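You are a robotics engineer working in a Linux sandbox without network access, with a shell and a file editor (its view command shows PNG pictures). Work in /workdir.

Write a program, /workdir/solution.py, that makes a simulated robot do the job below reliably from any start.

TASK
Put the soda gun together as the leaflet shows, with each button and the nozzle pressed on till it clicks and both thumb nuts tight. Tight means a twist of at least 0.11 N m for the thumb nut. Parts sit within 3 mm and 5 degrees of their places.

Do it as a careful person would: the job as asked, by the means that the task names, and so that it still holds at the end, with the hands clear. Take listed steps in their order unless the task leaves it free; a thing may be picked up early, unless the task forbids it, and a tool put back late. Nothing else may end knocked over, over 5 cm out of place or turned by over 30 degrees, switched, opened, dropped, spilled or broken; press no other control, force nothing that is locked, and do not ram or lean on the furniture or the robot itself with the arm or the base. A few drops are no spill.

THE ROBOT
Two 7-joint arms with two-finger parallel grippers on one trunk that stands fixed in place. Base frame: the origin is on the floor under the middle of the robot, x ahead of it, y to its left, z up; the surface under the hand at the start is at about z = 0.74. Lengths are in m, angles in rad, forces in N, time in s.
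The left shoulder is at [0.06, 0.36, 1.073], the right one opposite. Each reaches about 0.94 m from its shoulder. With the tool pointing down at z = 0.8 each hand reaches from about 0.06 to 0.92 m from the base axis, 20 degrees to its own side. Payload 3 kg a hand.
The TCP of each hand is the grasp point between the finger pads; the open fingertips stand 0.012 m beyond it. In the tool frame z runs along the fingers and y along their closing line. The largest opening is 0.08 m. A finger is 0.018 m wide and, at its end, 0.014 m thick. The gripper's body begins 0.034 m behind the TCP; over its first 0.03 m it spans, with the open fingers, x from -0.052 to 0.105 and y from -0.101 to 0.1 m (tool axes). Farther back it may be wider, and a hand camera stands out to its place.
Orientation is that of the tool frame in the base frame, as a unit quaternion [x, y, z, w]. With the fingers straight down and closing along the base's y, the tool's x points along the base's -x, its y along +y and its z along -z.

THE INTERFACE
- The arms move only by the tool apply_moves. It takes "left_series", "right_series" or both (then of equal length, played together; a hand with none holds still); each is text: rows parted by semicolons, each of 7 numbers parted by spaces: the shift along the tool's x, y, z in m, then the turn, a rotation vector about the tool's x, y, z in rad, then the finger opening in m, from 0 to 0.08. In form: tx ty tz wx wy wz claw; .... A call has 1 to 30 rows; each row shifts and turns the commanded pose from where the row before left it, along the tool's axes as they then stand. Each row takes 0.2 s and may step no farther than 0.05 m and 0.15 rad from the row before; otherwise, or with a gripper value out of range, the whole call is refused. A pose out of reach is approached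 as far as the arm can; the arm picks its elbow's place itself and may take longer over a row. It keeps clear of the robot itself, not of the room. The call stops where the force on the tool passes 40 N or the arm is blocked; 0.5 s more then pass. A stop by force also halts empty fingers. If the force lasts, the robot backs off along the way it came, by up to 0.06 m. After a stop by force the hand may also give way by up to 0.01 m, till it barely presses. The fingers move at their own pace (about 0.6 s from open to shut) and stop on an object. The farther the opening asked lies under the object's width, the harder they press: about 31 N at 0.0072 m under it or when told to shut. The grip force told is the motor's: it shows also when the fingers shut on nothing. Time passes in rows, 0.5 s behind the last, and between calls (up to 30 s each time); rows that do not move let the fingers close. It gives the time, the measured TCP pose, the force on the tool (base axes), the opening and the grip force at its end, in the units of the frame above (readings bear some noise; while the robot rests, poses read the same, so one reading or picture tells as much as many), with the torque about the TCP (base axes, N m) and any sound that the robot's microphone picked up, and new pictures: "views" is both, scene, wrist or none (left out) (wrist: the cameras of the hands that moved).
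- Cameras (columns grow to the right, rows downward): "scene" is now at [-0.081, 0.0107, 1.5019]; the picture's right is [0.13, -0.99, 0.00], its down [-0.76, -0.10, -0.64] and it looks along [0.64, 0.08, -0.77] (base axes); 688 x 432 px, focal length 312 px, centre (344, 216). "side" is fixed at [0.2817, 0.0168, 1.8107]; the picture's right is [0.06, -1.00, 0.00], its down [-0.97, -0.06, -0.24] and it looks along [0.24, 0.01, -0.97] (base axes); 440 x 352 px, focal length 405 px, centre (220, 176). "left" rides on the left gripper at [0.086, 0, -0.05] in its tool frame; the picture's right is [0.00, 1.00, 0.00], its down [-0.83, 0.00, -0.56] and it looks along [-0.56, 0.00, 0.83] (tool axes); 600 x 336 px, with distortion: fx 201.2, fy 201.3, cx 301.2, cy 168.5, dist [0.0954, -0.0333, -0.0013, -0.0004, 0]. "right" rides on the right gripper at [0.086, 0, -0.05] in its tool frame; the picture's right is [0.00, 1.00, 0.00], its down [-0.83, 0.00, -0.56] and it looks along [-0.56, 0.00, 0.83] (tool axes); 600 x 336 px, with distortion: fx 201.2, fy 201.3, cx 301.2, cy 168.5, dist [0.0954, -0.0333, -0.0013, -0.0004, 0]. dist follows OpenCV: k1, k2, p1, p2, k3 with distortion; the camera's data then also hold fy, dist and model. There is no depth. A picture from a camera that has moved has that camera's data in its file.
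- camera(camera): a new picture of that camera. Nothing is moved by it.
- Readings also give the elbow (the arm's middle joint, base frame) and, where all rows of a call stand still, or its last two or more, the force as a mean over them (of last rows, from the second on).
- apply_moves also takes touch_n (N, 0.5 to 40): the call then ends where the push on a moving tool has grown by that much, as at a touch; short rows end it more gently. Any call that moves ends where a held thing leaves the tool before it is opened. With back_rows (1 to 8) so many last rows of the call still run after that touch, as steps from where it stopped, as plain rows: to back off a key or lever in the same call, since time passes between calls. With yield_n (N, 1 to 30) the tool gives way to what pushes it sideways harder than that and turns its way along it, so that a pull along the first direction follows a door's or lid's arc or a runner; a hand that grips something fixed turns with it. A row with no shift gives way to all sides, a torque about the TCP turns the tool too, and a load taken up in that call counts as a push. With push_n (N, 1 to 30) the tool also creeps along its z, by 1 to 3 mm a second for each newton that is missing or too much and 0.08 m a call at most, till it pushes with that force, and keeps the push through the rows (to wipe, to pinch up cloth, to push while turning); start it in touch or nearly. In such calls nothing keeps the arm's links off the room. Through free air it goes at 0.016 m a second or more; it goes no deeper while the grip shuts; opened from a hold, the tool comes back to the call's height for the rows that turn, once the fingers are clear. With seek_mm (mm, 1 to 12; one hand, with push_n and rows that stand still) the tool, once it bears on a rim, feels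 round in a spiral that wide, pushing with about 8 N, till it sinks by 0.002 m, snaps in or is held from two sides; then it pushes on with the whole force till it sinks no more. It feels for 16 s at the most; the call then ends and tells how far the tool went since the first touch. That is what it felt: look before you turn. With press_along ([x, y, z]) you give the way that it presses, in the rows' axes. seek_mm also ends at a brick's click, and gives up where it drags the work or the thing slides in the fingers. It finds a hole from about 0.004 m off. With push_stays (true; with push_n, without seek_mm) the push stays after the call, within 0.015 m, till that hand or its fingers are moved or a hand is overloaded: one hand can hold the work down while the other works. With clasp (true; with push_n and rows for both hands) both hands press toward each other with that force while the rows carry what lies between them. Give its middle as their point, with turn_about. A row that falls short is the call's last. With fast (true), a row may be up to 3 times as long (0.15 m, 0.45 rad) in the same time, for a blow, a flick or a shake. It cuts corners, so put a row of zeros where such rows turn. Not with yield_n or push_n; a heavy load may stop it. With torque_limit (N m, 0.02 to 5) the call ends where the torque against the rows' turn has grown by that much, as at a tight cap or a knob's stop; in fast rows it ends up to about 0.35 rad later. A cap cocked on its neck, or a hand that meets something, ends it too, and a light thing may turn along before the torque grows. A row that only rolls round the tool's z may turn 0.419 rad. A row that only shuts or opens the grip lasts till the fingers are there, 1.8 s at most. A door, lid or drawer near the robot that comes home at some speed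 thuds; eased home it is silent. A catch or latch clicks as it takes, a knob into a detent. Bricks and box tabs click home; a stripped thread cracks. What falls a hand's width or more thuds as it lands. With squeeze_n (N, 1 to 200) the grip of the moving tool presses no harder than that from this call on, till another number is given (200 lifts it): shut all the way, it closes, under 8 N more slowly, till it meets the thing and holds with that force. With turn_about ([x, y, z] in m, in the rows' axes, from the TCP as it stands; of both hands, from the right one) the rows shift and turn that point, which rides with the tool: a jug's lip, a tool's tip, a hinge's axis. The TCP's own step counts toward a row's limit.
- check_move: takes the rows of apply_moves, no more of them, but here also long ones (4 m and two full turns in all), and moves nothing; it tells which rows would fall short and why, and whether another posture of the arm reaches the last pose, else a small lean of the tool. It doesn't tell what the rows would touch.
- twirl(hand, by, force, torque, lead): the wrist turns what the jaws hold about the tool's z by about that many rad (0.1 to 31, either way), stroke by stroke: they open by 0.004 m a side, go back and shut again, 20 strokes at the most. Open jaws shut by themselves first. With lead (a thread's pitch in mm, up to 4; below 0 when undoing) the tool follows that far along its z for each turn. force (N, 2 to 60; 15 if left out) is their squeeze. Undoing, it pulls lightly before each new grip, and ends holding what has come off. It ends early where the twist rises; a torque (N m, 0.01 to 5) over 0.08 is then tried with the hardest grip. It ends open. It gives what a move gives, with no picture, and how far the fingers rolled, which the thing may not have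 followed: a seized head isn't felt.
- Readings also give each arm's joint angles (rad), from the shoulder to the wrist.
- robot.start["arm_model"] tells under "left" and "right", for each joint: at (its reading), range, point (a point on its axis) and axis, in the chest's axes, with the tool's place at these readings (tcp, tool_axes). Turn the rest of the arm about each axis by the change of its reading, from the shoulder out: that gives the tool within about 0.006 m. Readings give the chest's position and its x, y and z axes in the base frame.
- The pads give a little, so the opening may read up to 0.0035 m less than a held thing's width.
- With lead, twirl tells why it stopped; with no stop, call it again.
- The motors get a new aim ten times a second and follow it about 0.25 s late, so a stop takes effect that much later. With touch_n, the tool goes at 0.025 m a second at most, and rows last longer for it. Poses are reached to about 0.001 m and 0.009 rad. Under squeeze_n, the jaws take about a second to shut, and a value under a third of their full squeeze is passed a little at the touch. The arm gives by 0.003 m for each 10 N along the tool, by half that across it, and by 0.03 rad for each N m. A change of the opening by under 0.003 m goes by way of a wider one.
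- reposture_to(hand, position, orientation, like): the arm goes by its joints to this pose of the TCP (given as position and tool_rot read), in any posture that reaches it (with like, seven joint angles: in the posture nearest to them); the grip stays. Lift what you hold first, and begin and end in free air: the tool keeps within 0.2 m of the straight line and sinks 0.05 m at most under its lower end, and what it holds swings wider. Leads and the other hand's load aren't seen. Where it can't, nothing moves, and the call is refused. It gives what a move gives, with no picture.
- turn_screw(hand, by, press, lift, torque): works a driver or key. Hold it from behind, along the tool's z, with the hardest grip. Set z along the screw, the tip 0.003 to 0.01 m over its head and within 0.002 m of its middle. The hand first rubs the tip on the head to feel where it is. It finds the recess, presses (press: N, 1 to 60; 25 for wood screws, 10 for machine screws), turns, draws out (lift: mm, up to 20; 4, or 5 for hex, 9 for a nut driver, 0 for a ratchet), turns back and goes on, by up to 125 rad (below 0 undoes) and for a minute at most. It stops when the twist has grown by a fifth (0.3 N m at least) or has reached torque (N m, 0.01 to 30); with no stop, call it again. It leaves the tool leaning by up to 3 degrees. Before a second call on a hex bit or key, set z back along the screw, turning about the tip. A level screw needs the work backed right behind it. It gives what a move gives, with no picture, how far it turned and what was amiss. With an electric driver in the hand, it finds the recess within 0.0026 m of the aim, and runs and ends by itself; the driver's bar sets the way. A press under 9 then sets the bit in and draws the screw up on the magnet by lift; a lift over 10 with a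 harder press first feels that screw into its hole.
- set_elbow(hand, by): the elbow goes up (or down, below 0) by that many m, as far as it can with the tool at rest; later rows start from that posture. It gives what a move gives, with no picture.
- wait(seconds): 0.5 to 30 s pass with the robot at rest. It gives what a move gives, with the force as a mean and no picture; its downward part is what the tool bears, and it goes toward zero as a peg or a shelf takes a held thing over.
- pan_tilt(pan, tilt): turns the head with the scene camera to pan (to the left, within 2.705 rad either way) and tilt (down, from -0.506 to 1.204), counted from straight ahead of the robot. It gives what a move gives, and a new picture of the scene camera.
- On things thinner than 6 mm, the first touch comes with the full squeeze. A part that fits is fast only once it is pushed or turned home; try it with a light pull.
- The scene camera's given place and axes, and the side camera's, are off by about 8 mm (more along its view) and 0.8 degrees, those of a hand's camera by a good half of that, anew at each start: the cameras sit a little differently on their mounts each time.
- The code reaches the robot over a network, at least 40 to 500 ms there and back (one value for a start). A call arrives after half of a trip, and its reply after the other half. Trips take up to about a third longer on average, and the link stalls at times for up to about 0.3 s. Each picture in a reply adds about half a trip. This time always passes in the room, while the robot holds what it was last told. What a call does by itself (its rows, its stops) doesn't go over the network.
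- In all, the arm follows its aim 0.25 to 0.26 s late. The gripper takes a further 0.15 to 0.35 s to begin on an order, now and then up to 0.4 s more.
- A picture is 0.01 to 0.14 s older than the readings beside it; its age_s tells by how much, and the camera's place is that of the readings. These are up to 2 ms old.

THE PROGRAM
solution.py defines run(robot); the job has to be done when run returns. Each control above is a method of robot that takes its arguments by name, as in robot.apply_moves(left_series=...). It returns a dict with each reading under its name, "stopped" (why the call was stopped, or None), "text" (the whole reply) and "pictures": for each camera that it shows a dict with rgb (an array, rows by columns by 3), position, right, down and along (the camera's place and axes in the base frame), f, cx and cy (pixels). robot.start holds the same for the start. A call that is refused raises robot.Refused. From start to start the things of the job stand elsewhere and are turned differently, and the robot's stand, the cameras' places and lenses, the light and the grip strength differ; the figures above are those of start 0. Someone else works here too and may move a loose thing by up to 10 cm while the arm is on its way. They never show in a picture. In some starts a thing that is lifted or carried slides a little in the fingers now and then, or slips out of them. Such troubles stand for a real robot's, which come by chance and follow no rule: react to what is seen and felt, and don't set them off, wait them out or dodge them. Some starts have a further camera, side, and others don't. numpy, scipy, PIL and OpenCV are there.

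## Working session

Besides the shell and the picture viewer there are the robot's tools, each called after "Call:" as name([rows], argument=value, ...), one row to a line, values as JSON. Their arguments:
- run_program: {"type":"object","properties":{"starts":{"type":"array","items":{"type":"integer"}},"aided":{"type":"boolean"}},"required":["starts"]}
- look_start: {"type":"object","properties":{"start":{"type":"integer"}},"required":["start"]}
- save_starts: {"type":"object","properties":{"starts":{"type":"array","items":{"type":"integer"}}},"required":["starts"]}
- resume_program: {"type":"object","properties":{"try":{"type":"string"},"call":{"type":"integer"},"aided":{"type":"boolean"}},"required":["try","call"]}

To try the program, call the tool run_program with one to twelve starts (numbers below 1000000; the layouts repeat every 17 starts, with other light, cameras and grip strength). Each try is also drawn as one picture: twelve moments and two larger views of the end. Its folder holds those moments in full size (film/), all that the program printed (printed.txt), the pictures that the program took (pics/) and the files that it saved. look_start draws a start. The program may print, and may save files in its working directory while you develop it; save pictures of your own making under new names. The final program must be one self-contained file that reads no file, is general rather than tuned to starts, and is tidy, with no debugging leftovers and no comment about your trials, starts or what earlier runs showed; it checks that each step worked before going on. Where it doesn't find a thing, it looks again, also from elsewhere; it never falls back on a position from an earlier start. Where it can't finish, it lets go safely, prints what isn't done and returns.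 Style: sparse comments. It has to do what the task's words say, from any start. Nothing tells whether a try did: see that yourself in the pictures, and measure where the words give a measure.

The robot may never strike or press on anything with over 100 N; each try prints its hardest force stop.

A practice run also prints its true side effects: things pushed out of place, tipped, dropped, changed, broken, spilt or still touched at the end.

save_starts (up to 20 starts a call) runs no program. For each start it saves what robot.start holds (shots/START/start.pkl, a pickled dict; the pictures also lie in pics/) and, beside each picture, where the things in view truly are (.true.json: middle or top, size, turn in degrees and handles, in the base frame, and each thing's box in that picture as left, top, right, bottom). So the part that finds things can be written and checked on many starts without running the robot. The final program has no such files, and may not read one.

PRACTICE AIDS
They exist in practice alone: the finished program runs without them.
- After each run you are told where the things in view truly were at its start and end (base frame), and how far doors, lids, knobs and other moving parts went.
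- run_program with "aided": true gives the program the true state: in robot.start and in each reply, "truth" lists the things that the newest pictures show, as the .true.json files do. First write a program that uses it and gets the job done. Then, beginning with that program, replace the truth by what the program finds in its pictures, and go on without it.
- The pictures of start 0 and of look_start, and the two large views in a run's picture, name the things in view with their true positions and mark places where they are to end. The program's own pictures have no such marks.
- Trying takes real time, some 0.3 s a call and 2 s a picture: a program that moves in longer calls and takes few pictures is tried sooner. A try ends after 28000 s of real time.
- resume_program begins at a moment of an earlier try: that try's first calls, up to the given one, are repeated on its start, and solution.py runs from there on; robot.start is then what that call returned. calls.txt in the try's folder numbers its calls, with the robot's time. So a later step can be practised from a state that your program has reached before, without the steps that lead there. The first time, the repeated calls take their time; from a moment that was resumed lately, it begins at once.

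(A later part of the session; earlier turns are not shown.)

View /workdir/v/a.png

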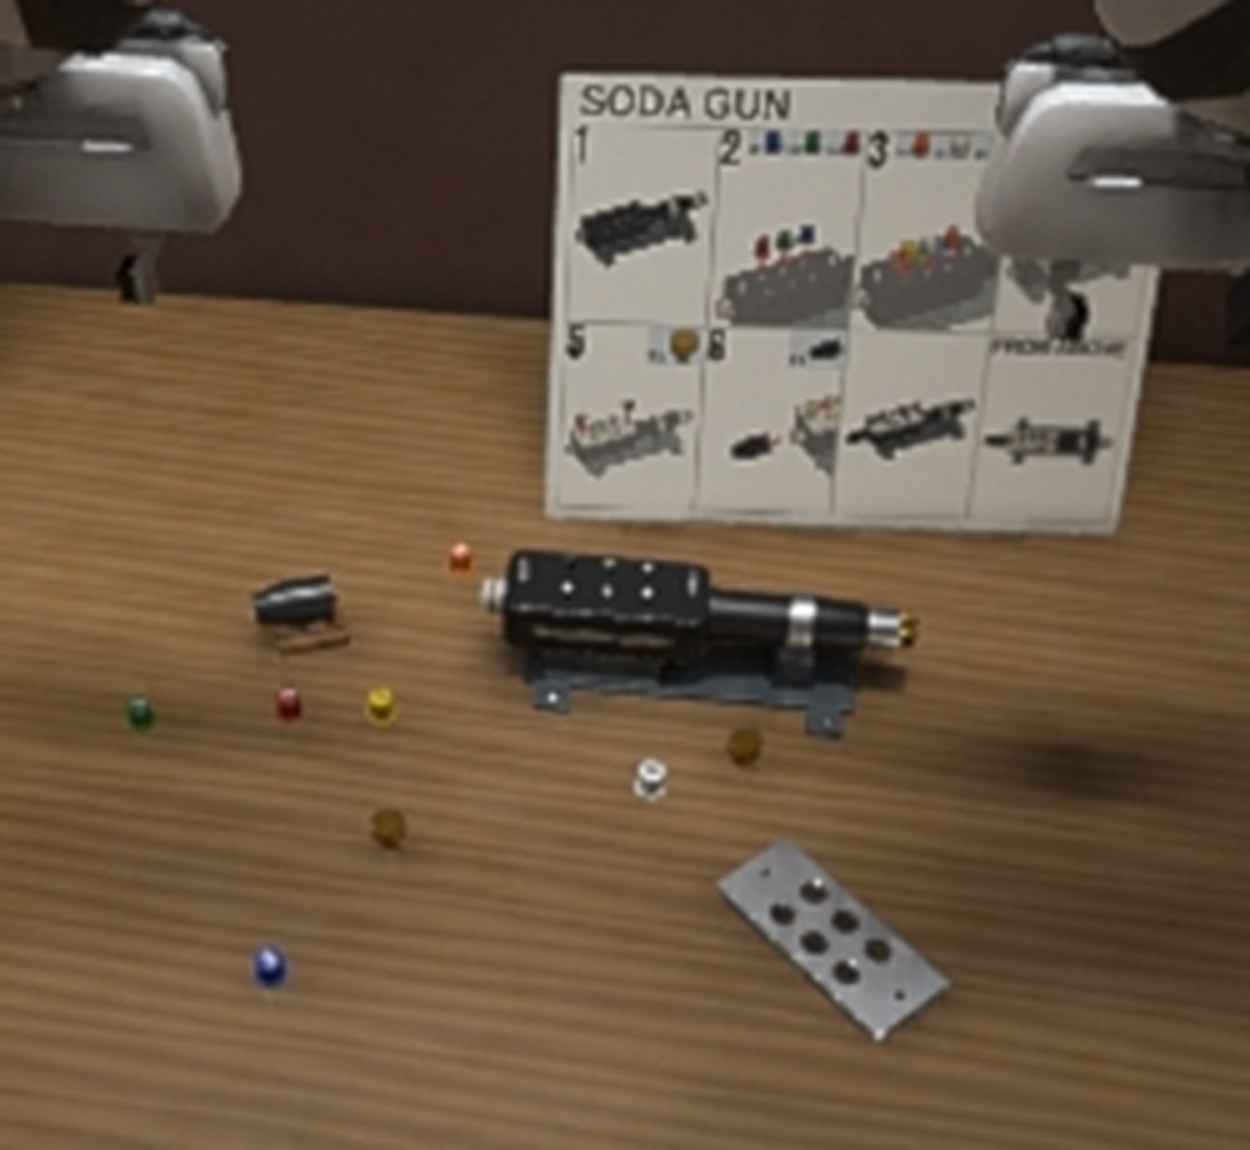

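View /workdir/v/b.png

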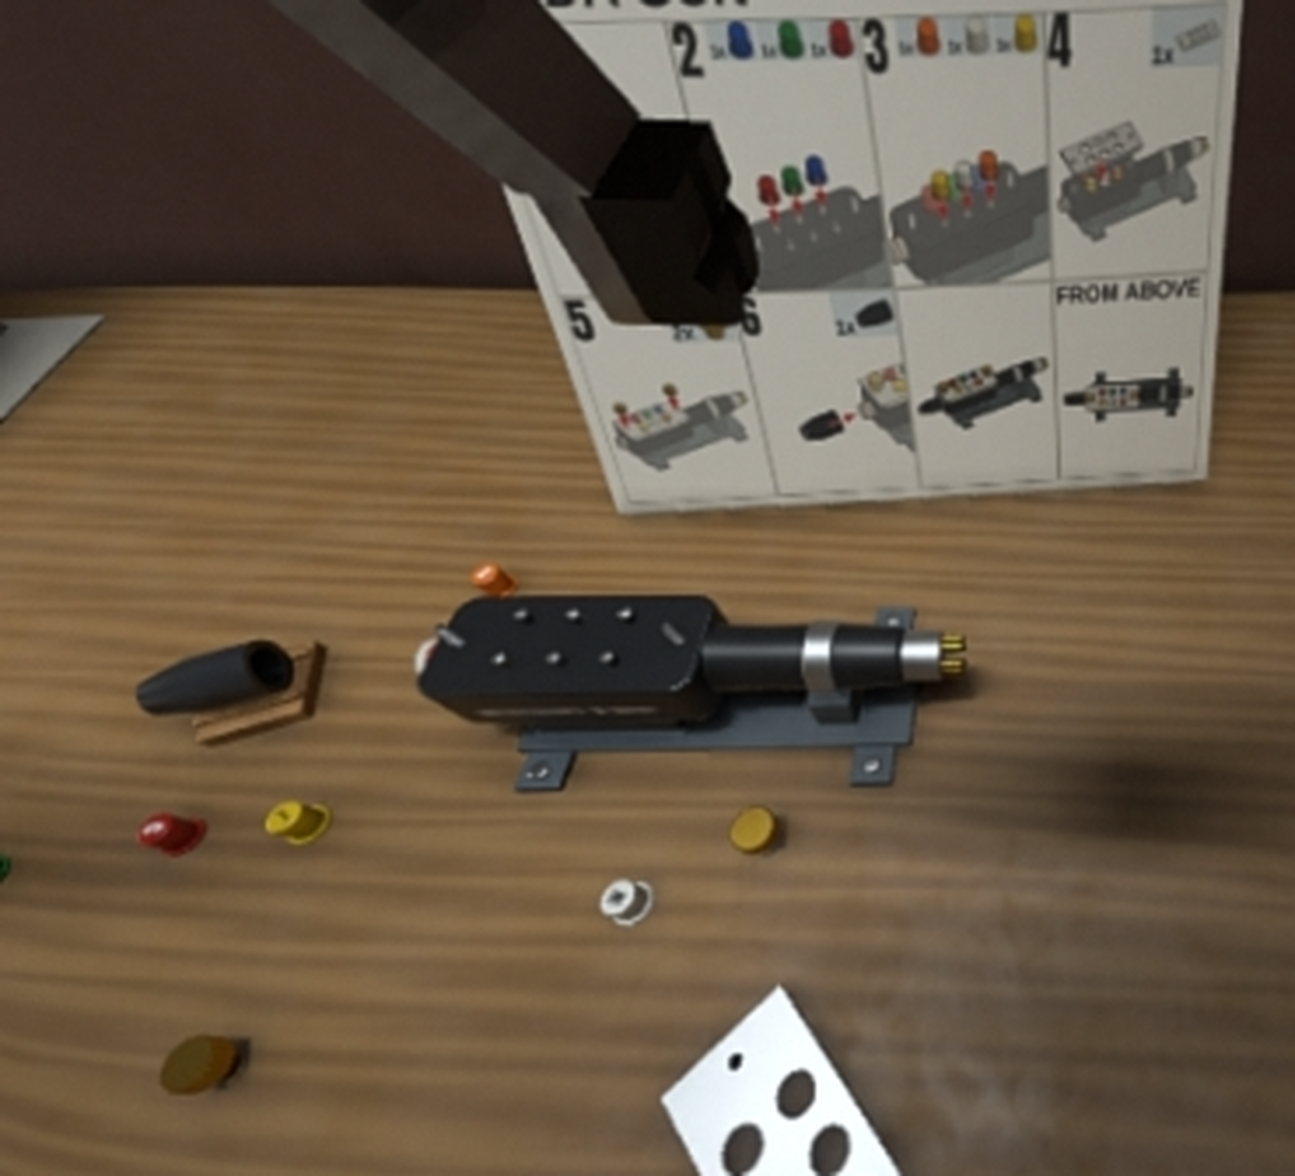

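```bash
cd /workdir; python3 -c "
from PIL import Image, ImageDraw
for k,(a,b) in enumerate([(0,6),(6,12),(12,17)]):
    W=Image.new('RGB',(688*2,432*3))
    for j,i in enumerate(range(a,b)):
        im=Image.open(f'shots/{i}/pics/000_scene.png'); d=ImageDraw.Draw(im); d.text((5,5),str(i),fill=(255,255,0))
        W.paste(im,((j%2)*688,(j//2)*432))
    W.save(f'v/s{k}.png')
"
python3 -c "
import json,glob,pickle
for i in range(17):
    T={}
    L=[]
    for f in glob.glob(f'shots/{i}/pics/*.true.json'):
        for t in json.load(open(f))['things']:
            T[(t['name'],tuple(t['centre']))]=t
    s=pickle.load(open(f'shots/{i}/start.pkl','rb'))
    print('---',i,list(s['pictures']),s['left_position'],s['right_position'],s['head pan, tilt'],s['chest position'])
    print('; '.join(f\"{t['name']} {t['centre']} {t['yaw']}\"+(f\" {t['size']}\" if i<1 or t['name'] in ('button plate','nozzle') else '') for k,t in sorted(T.items()) if 'dash' not in k[0] and 'dust' not in k[0]))
"
```

```text
--- 0 ['scene', 'right', 'left', 'side'] [0.5615, 0.3047, 1.0896] [0.5819, -0.2301, 1.0906] [0.129, 0.874] [-0.0001, 0.0002, 1.073]
blue button [0.399, 0.192, 0.748] -44.0 [0.019, 0.019, 0.017]; button plate [0.462, -0.129, 0.744] 44.0 [0.132, 0.058, 0.009]; green button [0.584, 0.318, 0.748] -169.0 [0.019, 0.019, 0.017]; nozzle [0.682, 0.234, 0.765] -167.0 [0.031, 0.031, 0.054]; nozzle rest [0.686, 0.226, 0.747] -69.0 [0.05, 0.05, 0.014]; orange button [0.761, 0.128, 0.748] 58.0 [0.019, 0.019, 0.017]; red button [0.605, 0.223, 0.748] -165.0 [0.019, 0.019, 0.017]; thumb nut [0.504, 0.139, 0.75] 176.0 [0.022, 0.022, 0.02]; thumb nut [0.598, -0.077, 0.75] 75.0 [0.022, 0.022, 0.02]; white button [0.568, -0.019, 0.748] -17.0 [0.019, 0.019, 0.017]; yellow button [0.61, 0.161, 0.748] 143.0 [0.019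, 0.019, 0.017]
--- 1 ['scene', 'right', 'left', 'side'] [0.5055, 0.1032, 1.0773] [0.5645, -0.2594, 1.061] [-0.065, 0.805] [0.0001, 0.0, 1.0729]
blue button [0.743, 0.054, 0.748] -155.0; button plate [0.523, -0.072, 0.744] -104.0 [0.132, 0.058, 0.009]; green button [0.773, -0.012, 0.748] 149.0; nozzle [0.715, 0.156, 0.765] -168.0 [0.031, 0.031, 0.054]; nozzle rest [0.718, 0.148, 0.747] -70.0; orange button [0.834, 0.174, 0.748] -106.0; red button [0.812, 0.089, 0.748] -119.0; thumb nut [0.629, -0.16, 0.75] 161.0; thumb nut [0.699, -0.001, 0.75] 116.0; white button [0.627, 0.223, 0.748] -12.0; yellow button [0.642, -0.214, 0.748] 104.0
--- 2 ['scene', 'right', 'left', 'side'] [0.5866, 0.3148, 1.0214] [0.617, -0.233, 1.029] [0.017, 0.808] [-0.0002, 0.0, 1.073]
blue button [0.555, 0.14, 0.748] -62.0; button plate [0.696, -0.252, 0.744] -37.0 [0.132, 0.058, 0.009]; drying block [0.623, 0.58, 0.75] -90.0; green button [0.77, 0.117, 0.748] 55.0; nozzle [0.723, 0.255, 0.765] -177.0 [0.031, 0.031, 0.054]; nozzle rest [0.724, 0.246, 0.747] -79.0; orange button [0.528, -0.001, 0.748] -70.0; red button [0.491, 0.177, 0.748] 142.0; thumb nut [0.614, 0.036, 0.75] -108.0; thumb nut [0.691, 0.159, 0.75] -23.0; white button [0.586, 0.363, 0.748] -154.0; yellow button [0.583, 0.256, 0.748] 28.0
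--- 3 ['scene', 'right', 'left', 'side'] [0.5032, 0.2393, 1.0449] [0.5796, -0.2464, 1.0962] [-0.017, 0.773] [-0.0001, 0.0, 1.0728]
blue button [0.692, 0.071, 0.748] 176.0; button plate [0.577, -0.021, 0.744] -23.0 [0.132, 0.058, 0.009]; green button [0.576, 0.141, 0.748] -96.0; nozzle [0.761, 0.242, 0.765] -164.0 [0.031, 0.031, 0.054]; nozzle rest [0.765, 0.234, 0.747] -67.0; orange button [0.733, 0.154, 0.748] -53.0; red button [0.847, 0.22, 0.748] 34.0; thumb nut [0.615, -0.303, 0.75] 64.0; thumb nut [0.683, 0.155, 0.75] -160.0; white button [0.853, 0.344, 0.748] -116.0; yellow button [0.669, 0.286, 0.748] -98.0
--- 4 ['scene', 'right', 'left', 'side'] [0.6376, 0.2145, 1.0414] [0.5137, -0.2714, 1.0884] [0.031, 0.808] [-0.0, -0.0, 1.0728]
blue button [0.561, 0.116, 0.748] -44.0; button plate [0.515, -0.119, 0.744] -29.0 [0.132, 0.058, 0.009]; green button [0.599, 0.057, 0.748] -120.0; nozzle [0.776, 0.211, 0.765] 176.0 [0.031, 0.031, 0.054]; nozzle rest [0.776, 0.202, 0.747] -86.0; orange button [0.625, -0.025, 0.748] 1.0; red button [0.761, 0.051, 0.748] -114.0; thumb nut [0.625, -0.15, 0.75] -94.0; thumb nut [0.66, -0.111, 0.75] -1.0; white button [0.505, 0.126, 0.748] 86.0; yellow button [0.756, 0.288, 0.748] 141.0
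--- 5 ['scene', 'right', 'left', 'side'] [0.5148, 0.2007, 1.035] [0.5021, -0.2371, 1.0305] [0.113, 0.869] [0.0, -0.0001, 1.0729]
blue button [0.615, 0.167, 0.748] 178.0; button plate [0.44, -0.092, 0.744] 71.0 [0.132, 0.058, 0.009]; green button [0.509, 0.257, 0.748] -45.0; nozzle [0.768, 0.3, 0.765] 168.0 [0.031, 0.031, 0.054]; nozzle rest [0.767, 0.291, 0.747] -94.0; orange button [0.598, -0.019, 0.748] -114.0; red button [0.566, 0.122, 0.748] -32.0; thumb nut [0.724, -0.21, 0.75] 109.0; thumb nut [0.815, 0.186, 0.75] 139.0; white button [0.752, 0.137, 0.748] 8.0; yellow button [0.635, 0.272, 0.748] -157.0
--- 6 ['scene', 'right', 'left', 'side'] [0.6403, 0.1752, 1.1097] [0.5103, -0.2245, 1.1029] [-0.241, 0.946] [0.0, 0.0, 1.073]
blue button [0.448, 0.105, 0.748] -133.0; button plate [0.453, -0.31, 0.744] -70.0 [0.132, 0.058, 0.009]; green button [0.708, 0.17, 0.748] -11.0; leaflet [0.88, -0.011, 0.873] -91.0; nozzle [0.639, 0.11, 0.765] 141.0 [0.031, 0.031, 0.054]; nozzle rest [0.635, 0.103, 0.747] -121.0; orange button [0.721, 0.005, 0.748] -81.0; red button [0.357, 0.183, 0.748] -78.0; thumb nut [0.349, 0.006, 0.75] -18.0; thumb nut [0.42, -0.187, 0.75] -70.0; white button [0.503, 0.197, 0.748] 42.0; yellow button [0.534, 0.097, 0.748] -24.0
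--- 7 ['scene', 'right', 'left', 'side'] [0.4815, 0.0588, 1.0245] [0.5699, -0.3196, 1.0569] [-0.234, 0.794] [-0.0, -0.0001, 1.0731]
blue button [0.603, -0.017, 0.748] -21.0; button plate [0.595, -0.396, 0.744] -1.0 [0.132, 0.058, 0.009]; green button [0.714, 0.044, 0.748] -16.0; nozzle [0.637, 0.157, 0.765] -149.0 [0.031, 0.031, 0.054]; nozzle rest [0.642, 0.15, 0.747] -51.0; orange button [0.612, 0.044, 0.748] 52.0; red button [0.604, -0.233, 0.748] -172.0; thumb nut [0.56, -0.263, 0.75] 58.0; thumb nut [0.585, -0.141, 0.75] -106.0; white button [0.794, -0.041, 0.748] 1.0; yellow button [0.727, 0.003, 0.748] -170.0
--- 8 ['scene', 'right', 'left', 'side'] [0.6348, 0.2652, 1.0407] [0.5528, -0.2637, 1.0483] [-0.042, 0.84] [-0.0001, 0.0001, 1.073]
blue button [0.418, 0.092, 0.748] 64.0; button plate [0.561, -0.222, 0.744] 126.0 [0.132, 0.058, 0.009]; green button [0.459, 0.004, 0.748] -177.0; nozzle [0.611, 0.149, 0.765] -163.0 [0.031, 0.031, 0.054]; nozzle rest [0.615, 0.141, 0.747] -66.0; orange button [0.532, 0.202, 0.748] 87.0; red button [0.678, 0.044, 0.748] 122.0; thumb nut [0.539, -0.094, 0.75] 24.0; thumb nut [0.646, 0.003, 0.75] 99.0; white button [0.551, -0.006, 0.748] 54.0; yellow button [0.411, 0.006, 0.748] -11.0
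--- 9 ['scene', 'right', 'left', 'side'] [0.5167, 0.1387, 1.0389] [0.482, -0.2997, 1.1031] [-0.276, 0.826] [0.0001, 0.0002, 1.0729]
blue button [0.785, -0.042, 0.748] 135.0; button plate [0.439, -0.29, 0.744] -123.0 [0.132, 0.058, 0.009]; drying block [0.623, 0.43, 0.75] -90.0; green button [0.588, -0.09, 0.748] -98.0; nozzle [0.683, 0.111, 0.765] 177.0 [0.031, 0.031, 0.054]; nozzle rest [0.683, 0.102, 0.747] -85.0; orange button [0.445, -0.049, 0.748] -73.0; red button [0.596, -0.006, 0.748] 113.0; thumb nut [0.626, -0.136, 0.75] -159.0; thumb nut [0.708, -0.375, 0.75] -97.0; white button [0.664, -0.18, 0.748] -124.0; yellow button [0.616, 0.041, 0.748] 130.0
--- 10 ['scene', 'right', 'left', 'side'] [0.5629, 0.2492, 1.0488] [0.6477, -0.2155, 1.0659] [0.161, 1.005] [-0.0001, 0.0002, 1.073]
blue button [0.454, 0.1, 0.748] 81.0; button plate [0.398, -0.276, 0.744] 138.0 [0.132, 0.058, 0.009]; green button [0.457, 0.008, 0.748] -59.0; leaflet [0.811, -0.147, 0.873] -91.0; nozzle [0.667, 0.228, 0.765] 147.0 [0.031, 0.031, 0.054]; nozzle rest [0.663, 0.22, 0.747] -115.0; orange button [0.592, 0.372, 0.748] 100.0; red button [0.549, 0.039, 0.748] 34.0; thumb nut [0.537, -0.151, 0.75] -38.0; thumb nut [0.563, 0.125, 0.75] 54.0; white button [0.352, 0.21, 0.748] -21.0; yellow button [0.762, 0.125, 0.748] 130.0
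--- 11 ['scene', 'right', 'left', 'side'] [0.5592, 0.3091, 1.0842] [0.4962, -0.1364, 1.084] [0.276, 0.838] [0.0001, -0.0002, 1.0731]
blue button [0.738, 0.26, 0.748] 78.0; button plate [0.57, -0.109, 0.744] -73.0 [0.132, 0.058, 0.009]; drying block [0.623, 0.58, 0.75] -90.0; green button [0.756, 0.203, 0.748] 144.0; nozzle [0.738, 0.142, 0.765] 135.0 [0.031, 0.031, 0.054]; nozzle rest [0.732, 0.135, 0.747] -127.0; orange button [0.498, 0.387, 0.748] 121.0; red button [0.676, 0.319, 0.748] -38.0; thumb nut [0.67, -0.1, 0.75] 150.0; thumb nut [0.802, 0.102, 0.75] 130.0; white button [0.518, 0.223, 0.748] 136.0; yellow button [0.804, 0.298, 0.748] -141.0
--- 12 ['scene', 'right', 'left', 'side'] [0.5397, 0.1561, 1.0662] [0.5195, -0.3838, 1.0688] [-0.061, 0.866] [0.0, -0.0, 1.0729]
blue button [0.597, -0.157, 0.748] -100.0; button plate [0.475, -0.258, 0.744] 167.0 [0.132, 0.058, 0.009]; green button [0.585, -0.268, 0.748] 24.0; nozzle [0.583, 0.034, 0.765] -162.0 [0.031, 0.031, 0.054]; nozzle rest [0.587, 0.026, 0.747] -64.0; orange button [0.582, 0.145, 0.748] -137.0; red button [0.586, -0.115, 0.748] -85.0; thumb nut [0.671, -0.365, 0.75] 173.0; thumb nut [0.801, -0.108, 0.75] -53.0; white button [0.79, 0.063, 0.748] -151.0; yellow button [0.526, 0.135, 0.748] 134.0
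--- 13 ['scene', 'right', 'left', 'side'] [0.5666, 0.149, 1.0591] [0.6214, -0.2967, 1.0193] [-0.175, 0.845] [0.0, 0.0001, 1.073]
blue button [0.484, -0.067, 0.748] 30.0; button plate [0.515, -0.248, 0.744] -59.0 [0.132, 0.058, 0.009]; drying block [0.623, 0.43, 0.75] -90.0; green button [0.506, 0.045, 0.748] 91.0; nozzle [0.765, 0.124, 0.765] -167.0 [0.031, 0.031, 0.054]; nozzle rest [0.768, 0.115, 0.747] -69.0; orange button [0.799, -0.174, 0.748] 100.0; red button [0.41, 0.044, 0.748] -38.0; thumb nut [0.658, 0.033, 0.75] 40.0; thumb nut [0.689, -0.078, 0.75] 139.0; white button [0.745, 0.053, 0.748] 123.0; yellow button [0.807, -0.035, 0.748] -18.0
--- 14 ['scene', 'right', 'left', 'side'] [0.5009, 0.2347, 1.0166] [0.5421, -0.192, 1.0537] [0.045, 0.833] [0.0, 0.0001, 1.073]
blue button [0.545, -0.069, 0.748] 140.0; button plate [0.606, -0.288, 0.744] -63.0 [0.132, 0.058, 0.009]; drying block [0.573, 0.58, 0.75] -90.0; green button [0.427, 0.372, 0.748] -78.0; nozzle [0.692, 0.288, 0.765] -161.0 [0.031, 0.031, 0.054]; nozzle rest [0.696, 0.28, 0.747] -63.0; orange button [0.635, 0.187, 0.748] 169.0; red button [0.515, 0.113, 0.748] 118.0; thumb nut [0.464, 0.068, 0.75] -47.0; thumb nut [0.607, -0.072, 0.75] -123.0; white button [0.581, -0.015, 0.748] -92.0; yellow button [0.598, 0.081, 0.748] -116.0
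--- 15 ['scene', 'right', 'left', 'side'] [0.5416, 0.1215, 1.1205] [0.5003, -0.3294, 1.0396] [-0.084, 0.813] [0.0, 0.0, 1.0731]
blue button [0.723, 0.092, 0.748] -64.0; button plate [0.511, -0.339, 0.744] -77.0 [0.132, 0.058, 0.009]; green button [0.572, -0.099, 0.748] 62.0; leaflet [0.868, -0.17, 0.873] -95.0; nozzle [0.584, 0.187, 0.765] -173.0 [0.031, 0.031, 0.054]; nozzle rest [0.586, 0.178, 0.747] -75.0; orange button [0.757, 0.248, 0.748] -2.0; red button [0.497, 0.05, 0.748] 83.0; thumb nut [0.513, -0.191, 0.75] -162.0; thumb nut [0.659, -0.311, 0.75] 165.0; white button [0.527, 0.201, 0.748] -90.0; yellow button [0.604, -0.195, 0.748] -115.0
--- 16 ['scene', 'right', 'left', 'side'] [0.6417, 0.2565, 1.0331] [0.6084, -0.2509, 1.0807] [-0.005, 0.843] [-0.0, 0.0, 1.073]
blue button [0.751, 0.053, 0.748] 62.0; button plate [0.486, -0.066, 0.744] 14.0 [0.132, 0.058, 0.009]; green button [0.62, -0.17, 0.748] -179.0; nozzle [0.657, 0.15, 0.765] -177.0 [0.031, 0.031, 0.054]; nozzle rest [0.658, 0.141, 0.747] -80.0; orange button [0.77, -0.007, 0.748] -177.0; red button [0.787, 0.247, 0.748] -57.0; thumb nut [0.574, -0.166, 0.75] -44.0; thumb nut [0.614, 0.011, 0.75] 36.0; white button [0.7, 0.275, 0.748] 102.0; yellow button [0.475, 0.048, 0.748] -96.0
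```

View /workdir/v/s0.png

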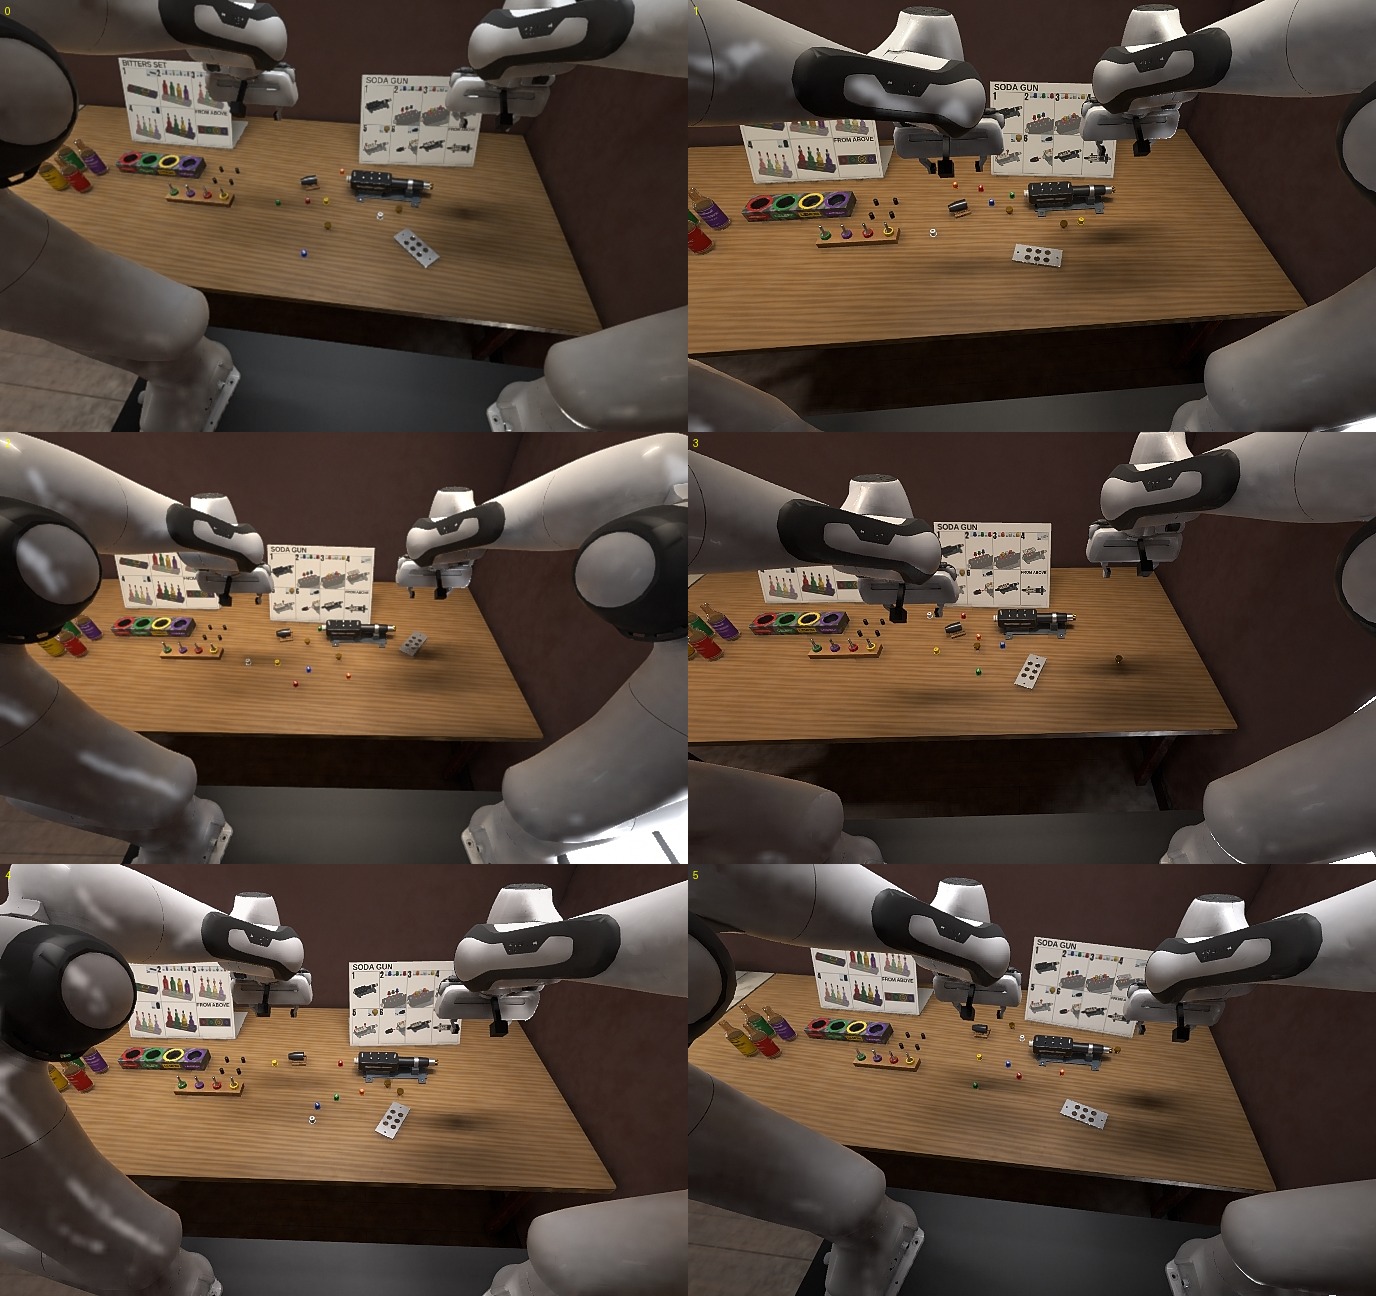

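View /workdir/v/s1.png

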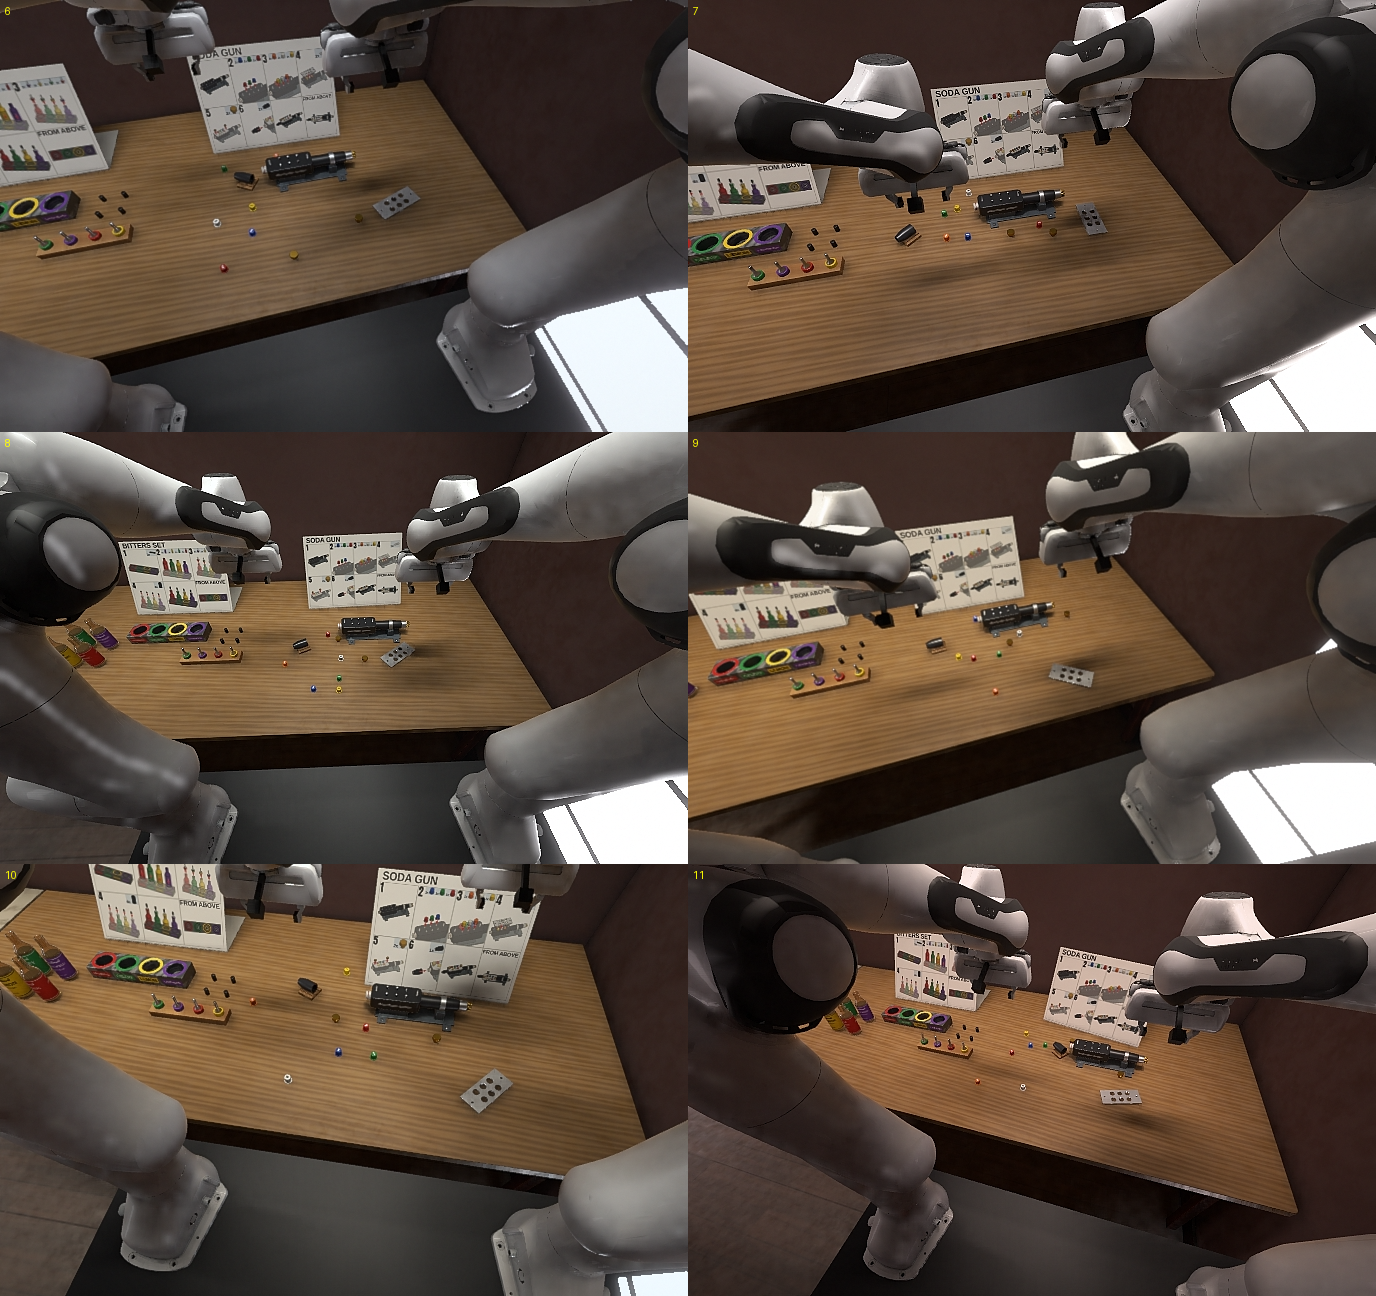

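View /workdir/v/s2.png

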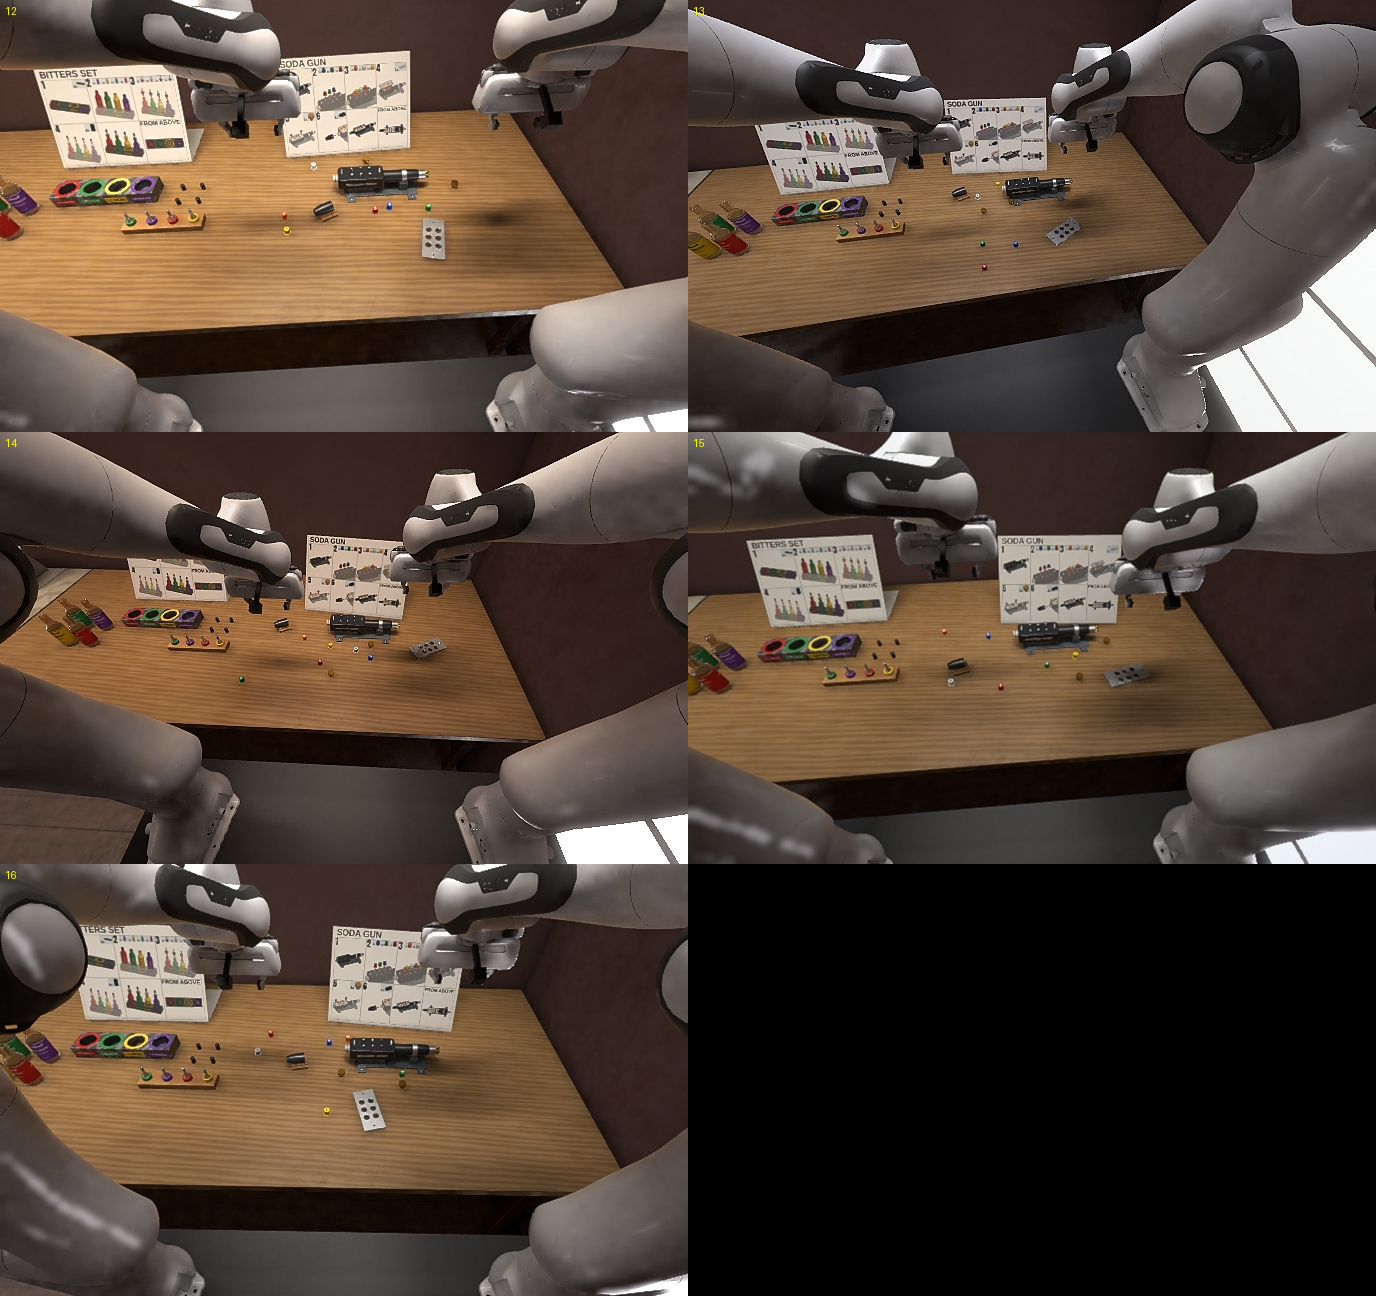

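```bash
cd /workdir; mkdir -p dev; cat > dev/base.py <<'EOF'
import pickle
import numpy as np
import cv2
from scipy.spatial.transform import Rotation as Rot


def down(yaw, pitch=0.0):
    """Tool down; yaw 0 has the camera on the robot's side; pitch>0 leans the fingers away from the camera."""
    return Rot.from_euler('z', yaw).as_matrix() @ np.diag([-1., 1, -1]) @ Rot.from_euler('y', -pitch).as_matrix()


class Dev:
    def __init__(s, robot):
        s.r = robot
        s.last = robot.start
        s.claw = {h: min(0.08, robot.start[h + '_gripper_width']) for h in ('left', 'right')}
        s.shots = []

    def pose(s, h):
        return np.array(s.last[h + '_position']), Rot.from_quat(s.last[h + '_tool_rot']).as_matrix()

    def rows(s, h, rows, **kw):
        txt = '; '.join(' '.join('%.5f' % v for v in r) for r in rows)
        s.last = s.r.apply_moves(**{h + '_series': txt}, **kw)
        return s.last

    def go(s, h, p=None, R=None, claw=None, step=0.04, astep=0.14, rest=0, **kw):
        p0, R0 = s.pose(h)
        p = p0 if p is None else np.array(p, float)
        R = R0 if R is None else R
        if claw is not None:
            s.claw[h] = claw
        w = Rot.from_matrix(R0.T @ R).as_rotvec()
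        n = int(max(1, np.ceil(np.linalg.norm(p - p0) / step), np.ceil(np.linalg.norm(w) / astep)))
        rows = []
        Rc = R0
        for i in range(n):
            rows.append([*(Rc.T @ (p - p0) / n), *(w / n), s.claw[h]])
            Rc = Rc @ Rot.from_rotvec(w / n).as_matrix()
        rows += [[0] * 6 + [s.claw[h]]] * rest
        while rows:
            s.rows(h, rows[:30], **kw)
            rows = rows[30:]
        q, Q = s.pose(h)
        print('go', h, 't %.1f' % s.last['time'], np.round(p, 4), 'err mm', np.round((q - p) * 1e3, 1), 'ang', np.round(Rot.from_matrix(Q @ R.T).as_rotvec(), 4),
              'F', s.last[h + '_force'], 'M', s.last[h + '_moment'], 'w', s.last[h + '_gripper_width'], s.last[h + '_gripper_force'], s.last['stopped'])
        return s.last

    def snap(s, h, tag=''):
        r = s.r.camera(camera=h)
        s.shots.append(dict(tag=tag, hand=h, pic=r['pictures'][h], pose=s.pose(h) if h in s.claw else None, truth=r.get('truth'), text=r['text']))
        return r

    def save(s):
        pickle.dump(s.shots, open('shots.pkl', 'wb'))
EOF
cat > dev/e1.py <<'EOF'

def run(robot):
    d = Dev(robot)
    print(robot.start.get('truth'))
    d.go('left', [0.45, 0.45, 1.05], down(0))
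    print(d.last['text'])
    d.go('right', [0.70, -0.03, 1.02], down(0, 0.6))
    r = d.snap('right', 'leaf')
    print(r.keys(), r['text'])
    d.go('right', [0.76, 0.03, 0.97], down(0, 0.6))
    d.snap('right', 'leaf')
    d.go('right', [0.76, -0.10, 0.97], down(0, 0.6))
    d.snap('right', 'leaf')
    d.go('right', [0.74, 0.03, 0.89], down(0, 0.5))
    d.snap('right', 'leaf')
    d.go('right', [0.74, -0.10, 0.89], down(0, 0.5))
    d.snap('right', 'leaf')
    d.go('right', [0.69, 0.03, 0.90], down(0))
    d.snap('right', 'gun')
    d.go('right', [0.69, 0.03, 0.85], down(0))
    d.snap('right', 'gun')
    for i in range(3):
        d.go('right')
    d.go('right', [0.69, 0.10, 0.85], down(0))
    d.snap('right', 'gun')
    d.go('right', [0.69, 0.20, 0.85], down(0))
    d.snap('right', 'gun')
    d.go('right', [0.61, 0.16, 0.85], down(0))
    d.go('right', [0.61, 0.16, 0.79], down(0))
    d.snap('right', 'btn')
    d.go('right', [0.504, 0.139, 0.79], down(0))
    d.snap('right', 'nut')
    d.go('right', [0.47, -0.129, 0.80], down(0))
    d.snap('right', 'plate')
    d.go('right', [0.47, -0.129, 0.95], down(0))
    d.save()
EOF
cat dev/base.py dev/e1.py > solution.py
```

```text
(no output)
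```

Call:
run_program(starts=[0], aided=true)

```text
start 0: the program ran to its end; ended at 27 s after 30 calls; force stops 0; side effects: none; picture: runs/002_start0/film.png
truly, at the start (base frame, m): button plate middle [0.462, -0.129, 0.744], turned 44.0 degrees; red button middle [0.605, 0.223, 0.748], turned -165.0 degrees; green button middle [0.584, 0.318, 0.748], turned -169.0 degrees; blue button middle [0.399, 0.192, 0.748], turned -44.0 degrees; yellow button middle [0.61, 0.161, 0.748], turned 143.0 degrees; white button middle [0.568, -0.019, 0.748], turned -17.0 degrees; orange button middle [0.761, 0.128, 0.748], turned 58.0 degrees; thumb nut middle [0.504, 0.139, 0.75], turned 176.0 degrees; thumb nut middle [0.598, -0.077, 0.75], turned 75.0 degrees; nozzle middle [0.682, 0.234, 0.765], turned -167.0 degrees; nozzle rest middle [0.686, 0.226, 0.747], turned -69.0 degrees; yellow dasher middle [0.573, 0.493, 0.776], turned 90.0 degrees; dust cap middle [0.658, 0.505, 0.75], turned 90.0 degrees; red dasher middle [0.573, 0.551, 0.776], turned 90.0 degrees; dust cap middle [0.718, 0.505, 0.75], turned 90.0 degrees; dust cap middle [0.658, 0.565, 0.75], turned 90.0 degrees
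truly, at the end (base frame, m): button plate middle [0.462, -0.129, 0.744], turned 44.0 degrees; red button middle [0.605, 0.223, 0.748], turned -165.0 degrees; green button middle [0.584, 0.318, 0.748], turned -169.0 degrees; blue button middle [0.399, 0.192, 0.748], turned -44.0 degrees; yellow button middle [0.61, 0.161, 0.748], turned 143.0 degrees; white button middle [0.568, -0.019, 0.748], turned -17.0 degrees; orange button middle [0.761, 0.128, 0.748], turned 58.0 degrees; thumb nut middle [0.504, 0.139, 0.75], turned 176.0 degrees; thumb nut middle [0.598, -0.077, 0.75], turned 75.0 degrees; nozzle middle [0.682, 0.234, 0.765], turned -167.0 degrees; yellow dasher middle [0.573, 0.493, 0.776], turned 90.0 degrees; red dasher middle [0.573, 0.551, 0.776], turned 90.0 degrees; purple dasher middle [0.573, 0.609, 0.776], turned 90.0 degrees; drying block middle [0.573, 0.58, 0.75], turned -90.0 degrees; dust cap middle [0.658, 0.505, 0.75], turned 90.0 degrees; green dasher middle [0.573, 0.667, 0.776], turned 90.0 degrees
go right t 3.9 [ 0.7  -0.03  1.02] err mm [ 0.1 -1.6  1.2] ang [ 0.0006 -0.0011 -0.0019] F [0.9, 0.0, -0.4] M [0.03, -0.02, -0.05] w 0.0803 0.0 None
dict_keys(['stopped', 'text', 'taken', 'truth', 'pictures']) taken
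go right t 5.3 [0.76 0.03 0.97] err mm [ 3.9 -0.2 -1.9] ang [ 0.0012  0.0014 -0.0038] F [-0.3, 0.0, 0.8] M [0.0, -0.02, 0.02] w 0.0803 0.1 None
go right t 7.0 [ 0.76 -0.1   0.97] err mm [-2.7  1.4  1. ] ang [ 0.0025 -0.003  -0.0013] F [0.4, 0.3, 0.0] M [0.01, 0.0, 0.0] w 0.0803 0.0 None
go right t 8.6 [0.74 0.03 0.89] err mm [-2.  -3.6 -0.9] ang [-0.0024 -0.0011  0.0014] F [-0.4, 0.5, 0.8] M [-0.04, 0.06, 0.01] w 0.0803 0.1 None
go right t 10.2 [ 0.74 -0.1   0.89] err mm [ 0.7  5.1 -0.1] ang [-0.0015  0.0047  0.0058] F [-0.4, -0.3, 0.6] M [-0.03, 0.0, 0.0] w 0.0803 0.1 None
go right t 11.9 [0.69 0.03 0.9 ] err mm [ 1.7 -2.4  0. ] ang [-0.002 -0.004 -0.002] F [-0.6, -0.8, 0.8] M [0.03, 0.05, 0.0] w 0.0803 0.0 None
go right t 13.1 [0.69 0.03 0.85] err mm [-0.5  1.2  1.9] ang [ 0.     0.004 -0.002] F [-0.6, 0.0, 0.2] M [-0.04, 0.02, 0.01] w 0.0803 0.2 None
go right t 14.2 [0.6895 0.0312 0.8519] err mm [-0.2  0.  -0.2] ang [0. 0. 0.] F [-0.1, -1.0, 0.6] M [0.0, 0.01, 0.0] w 0.0803 0.1 None
go right t 15.0 [0.6893 0.0312 0.8517] err mm [0. 0. 0.] ang [0. 0. 0.] F [0.1, 0.3, -0.3] M [0.01, 0.0, -0.03] w 0.0803 0.0 None
go right t 15.9 [0.6893 0.0312 0.8517] err mm [0. 0. 0.] ang [0. 0. 0.] F [0.0, 0.9, 0.3] M [-0.03, 0.02, 0.04] w 0.0803 0.0 None
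go right t 17.0 [0.69 0.1  0.85] err mm [-0.6  0.2 -2.6] ang [ 0.     0.    -0.002] F [-0.1, 0.2, -1.3] M [-0.03, -0.04, 0.0] w 0.0803 0.0 None
go right t 18.4 [0.69 0.2  0.85] err mm [ -3.3 -51.2  -0.5] ang [ 0.002  0.    -0.002] F [0.9, 0.0, -0.9] M [-0.01, -0.01, -0.02] w 0.0803 0.1 None
go right t 20.2 [0.61 0.16 0.85] err mm [ 1.3 -0.6  0.9] ang [-0.002 -0.006  0.006] F [0.1, -0.5, -0.7] M [0.03, 0.03, 0.01] w 0.0803 0.1 None
go right t 21.4 [0.61 0.16 0.79] err mm [-0.2  1.2 -0.6] ang [0.    0.006 0.   ] F [-0.8, -0.6, -0.6] M [0.01, 0.0, -0.01] w 0.0803 0.1 None
go right t 23.0 [0.504 0.139 0.79 ] err mm [-1.3 -1.4  1.1] ang [ 0.004  0.002 -0.002] F [-0.9, -0.1, -0.1] M [-0.03, 0.01, 0.01] w 0.0803 0.1 None
go right t 25.2 [ 0.47  -0.129  0.8  ] err mm [ 2.3 -0.5  2. ] ang [ 0.002 -0.004  0.002] F [-0.9, -0.5, 0.4] M [-0.01, -0.04, 0.0] w 0.0803 0.2 None
go right t 26.9 [ 0.47  -0.129  0.95 ] err mm [ 0.2  1.9 -1.8] ang [-0.002 -0.004  0.   ] F [0.5, -0.5, 0.2] M [0.0, -0.02, -0.02] w 0.0803 0.1 None
```

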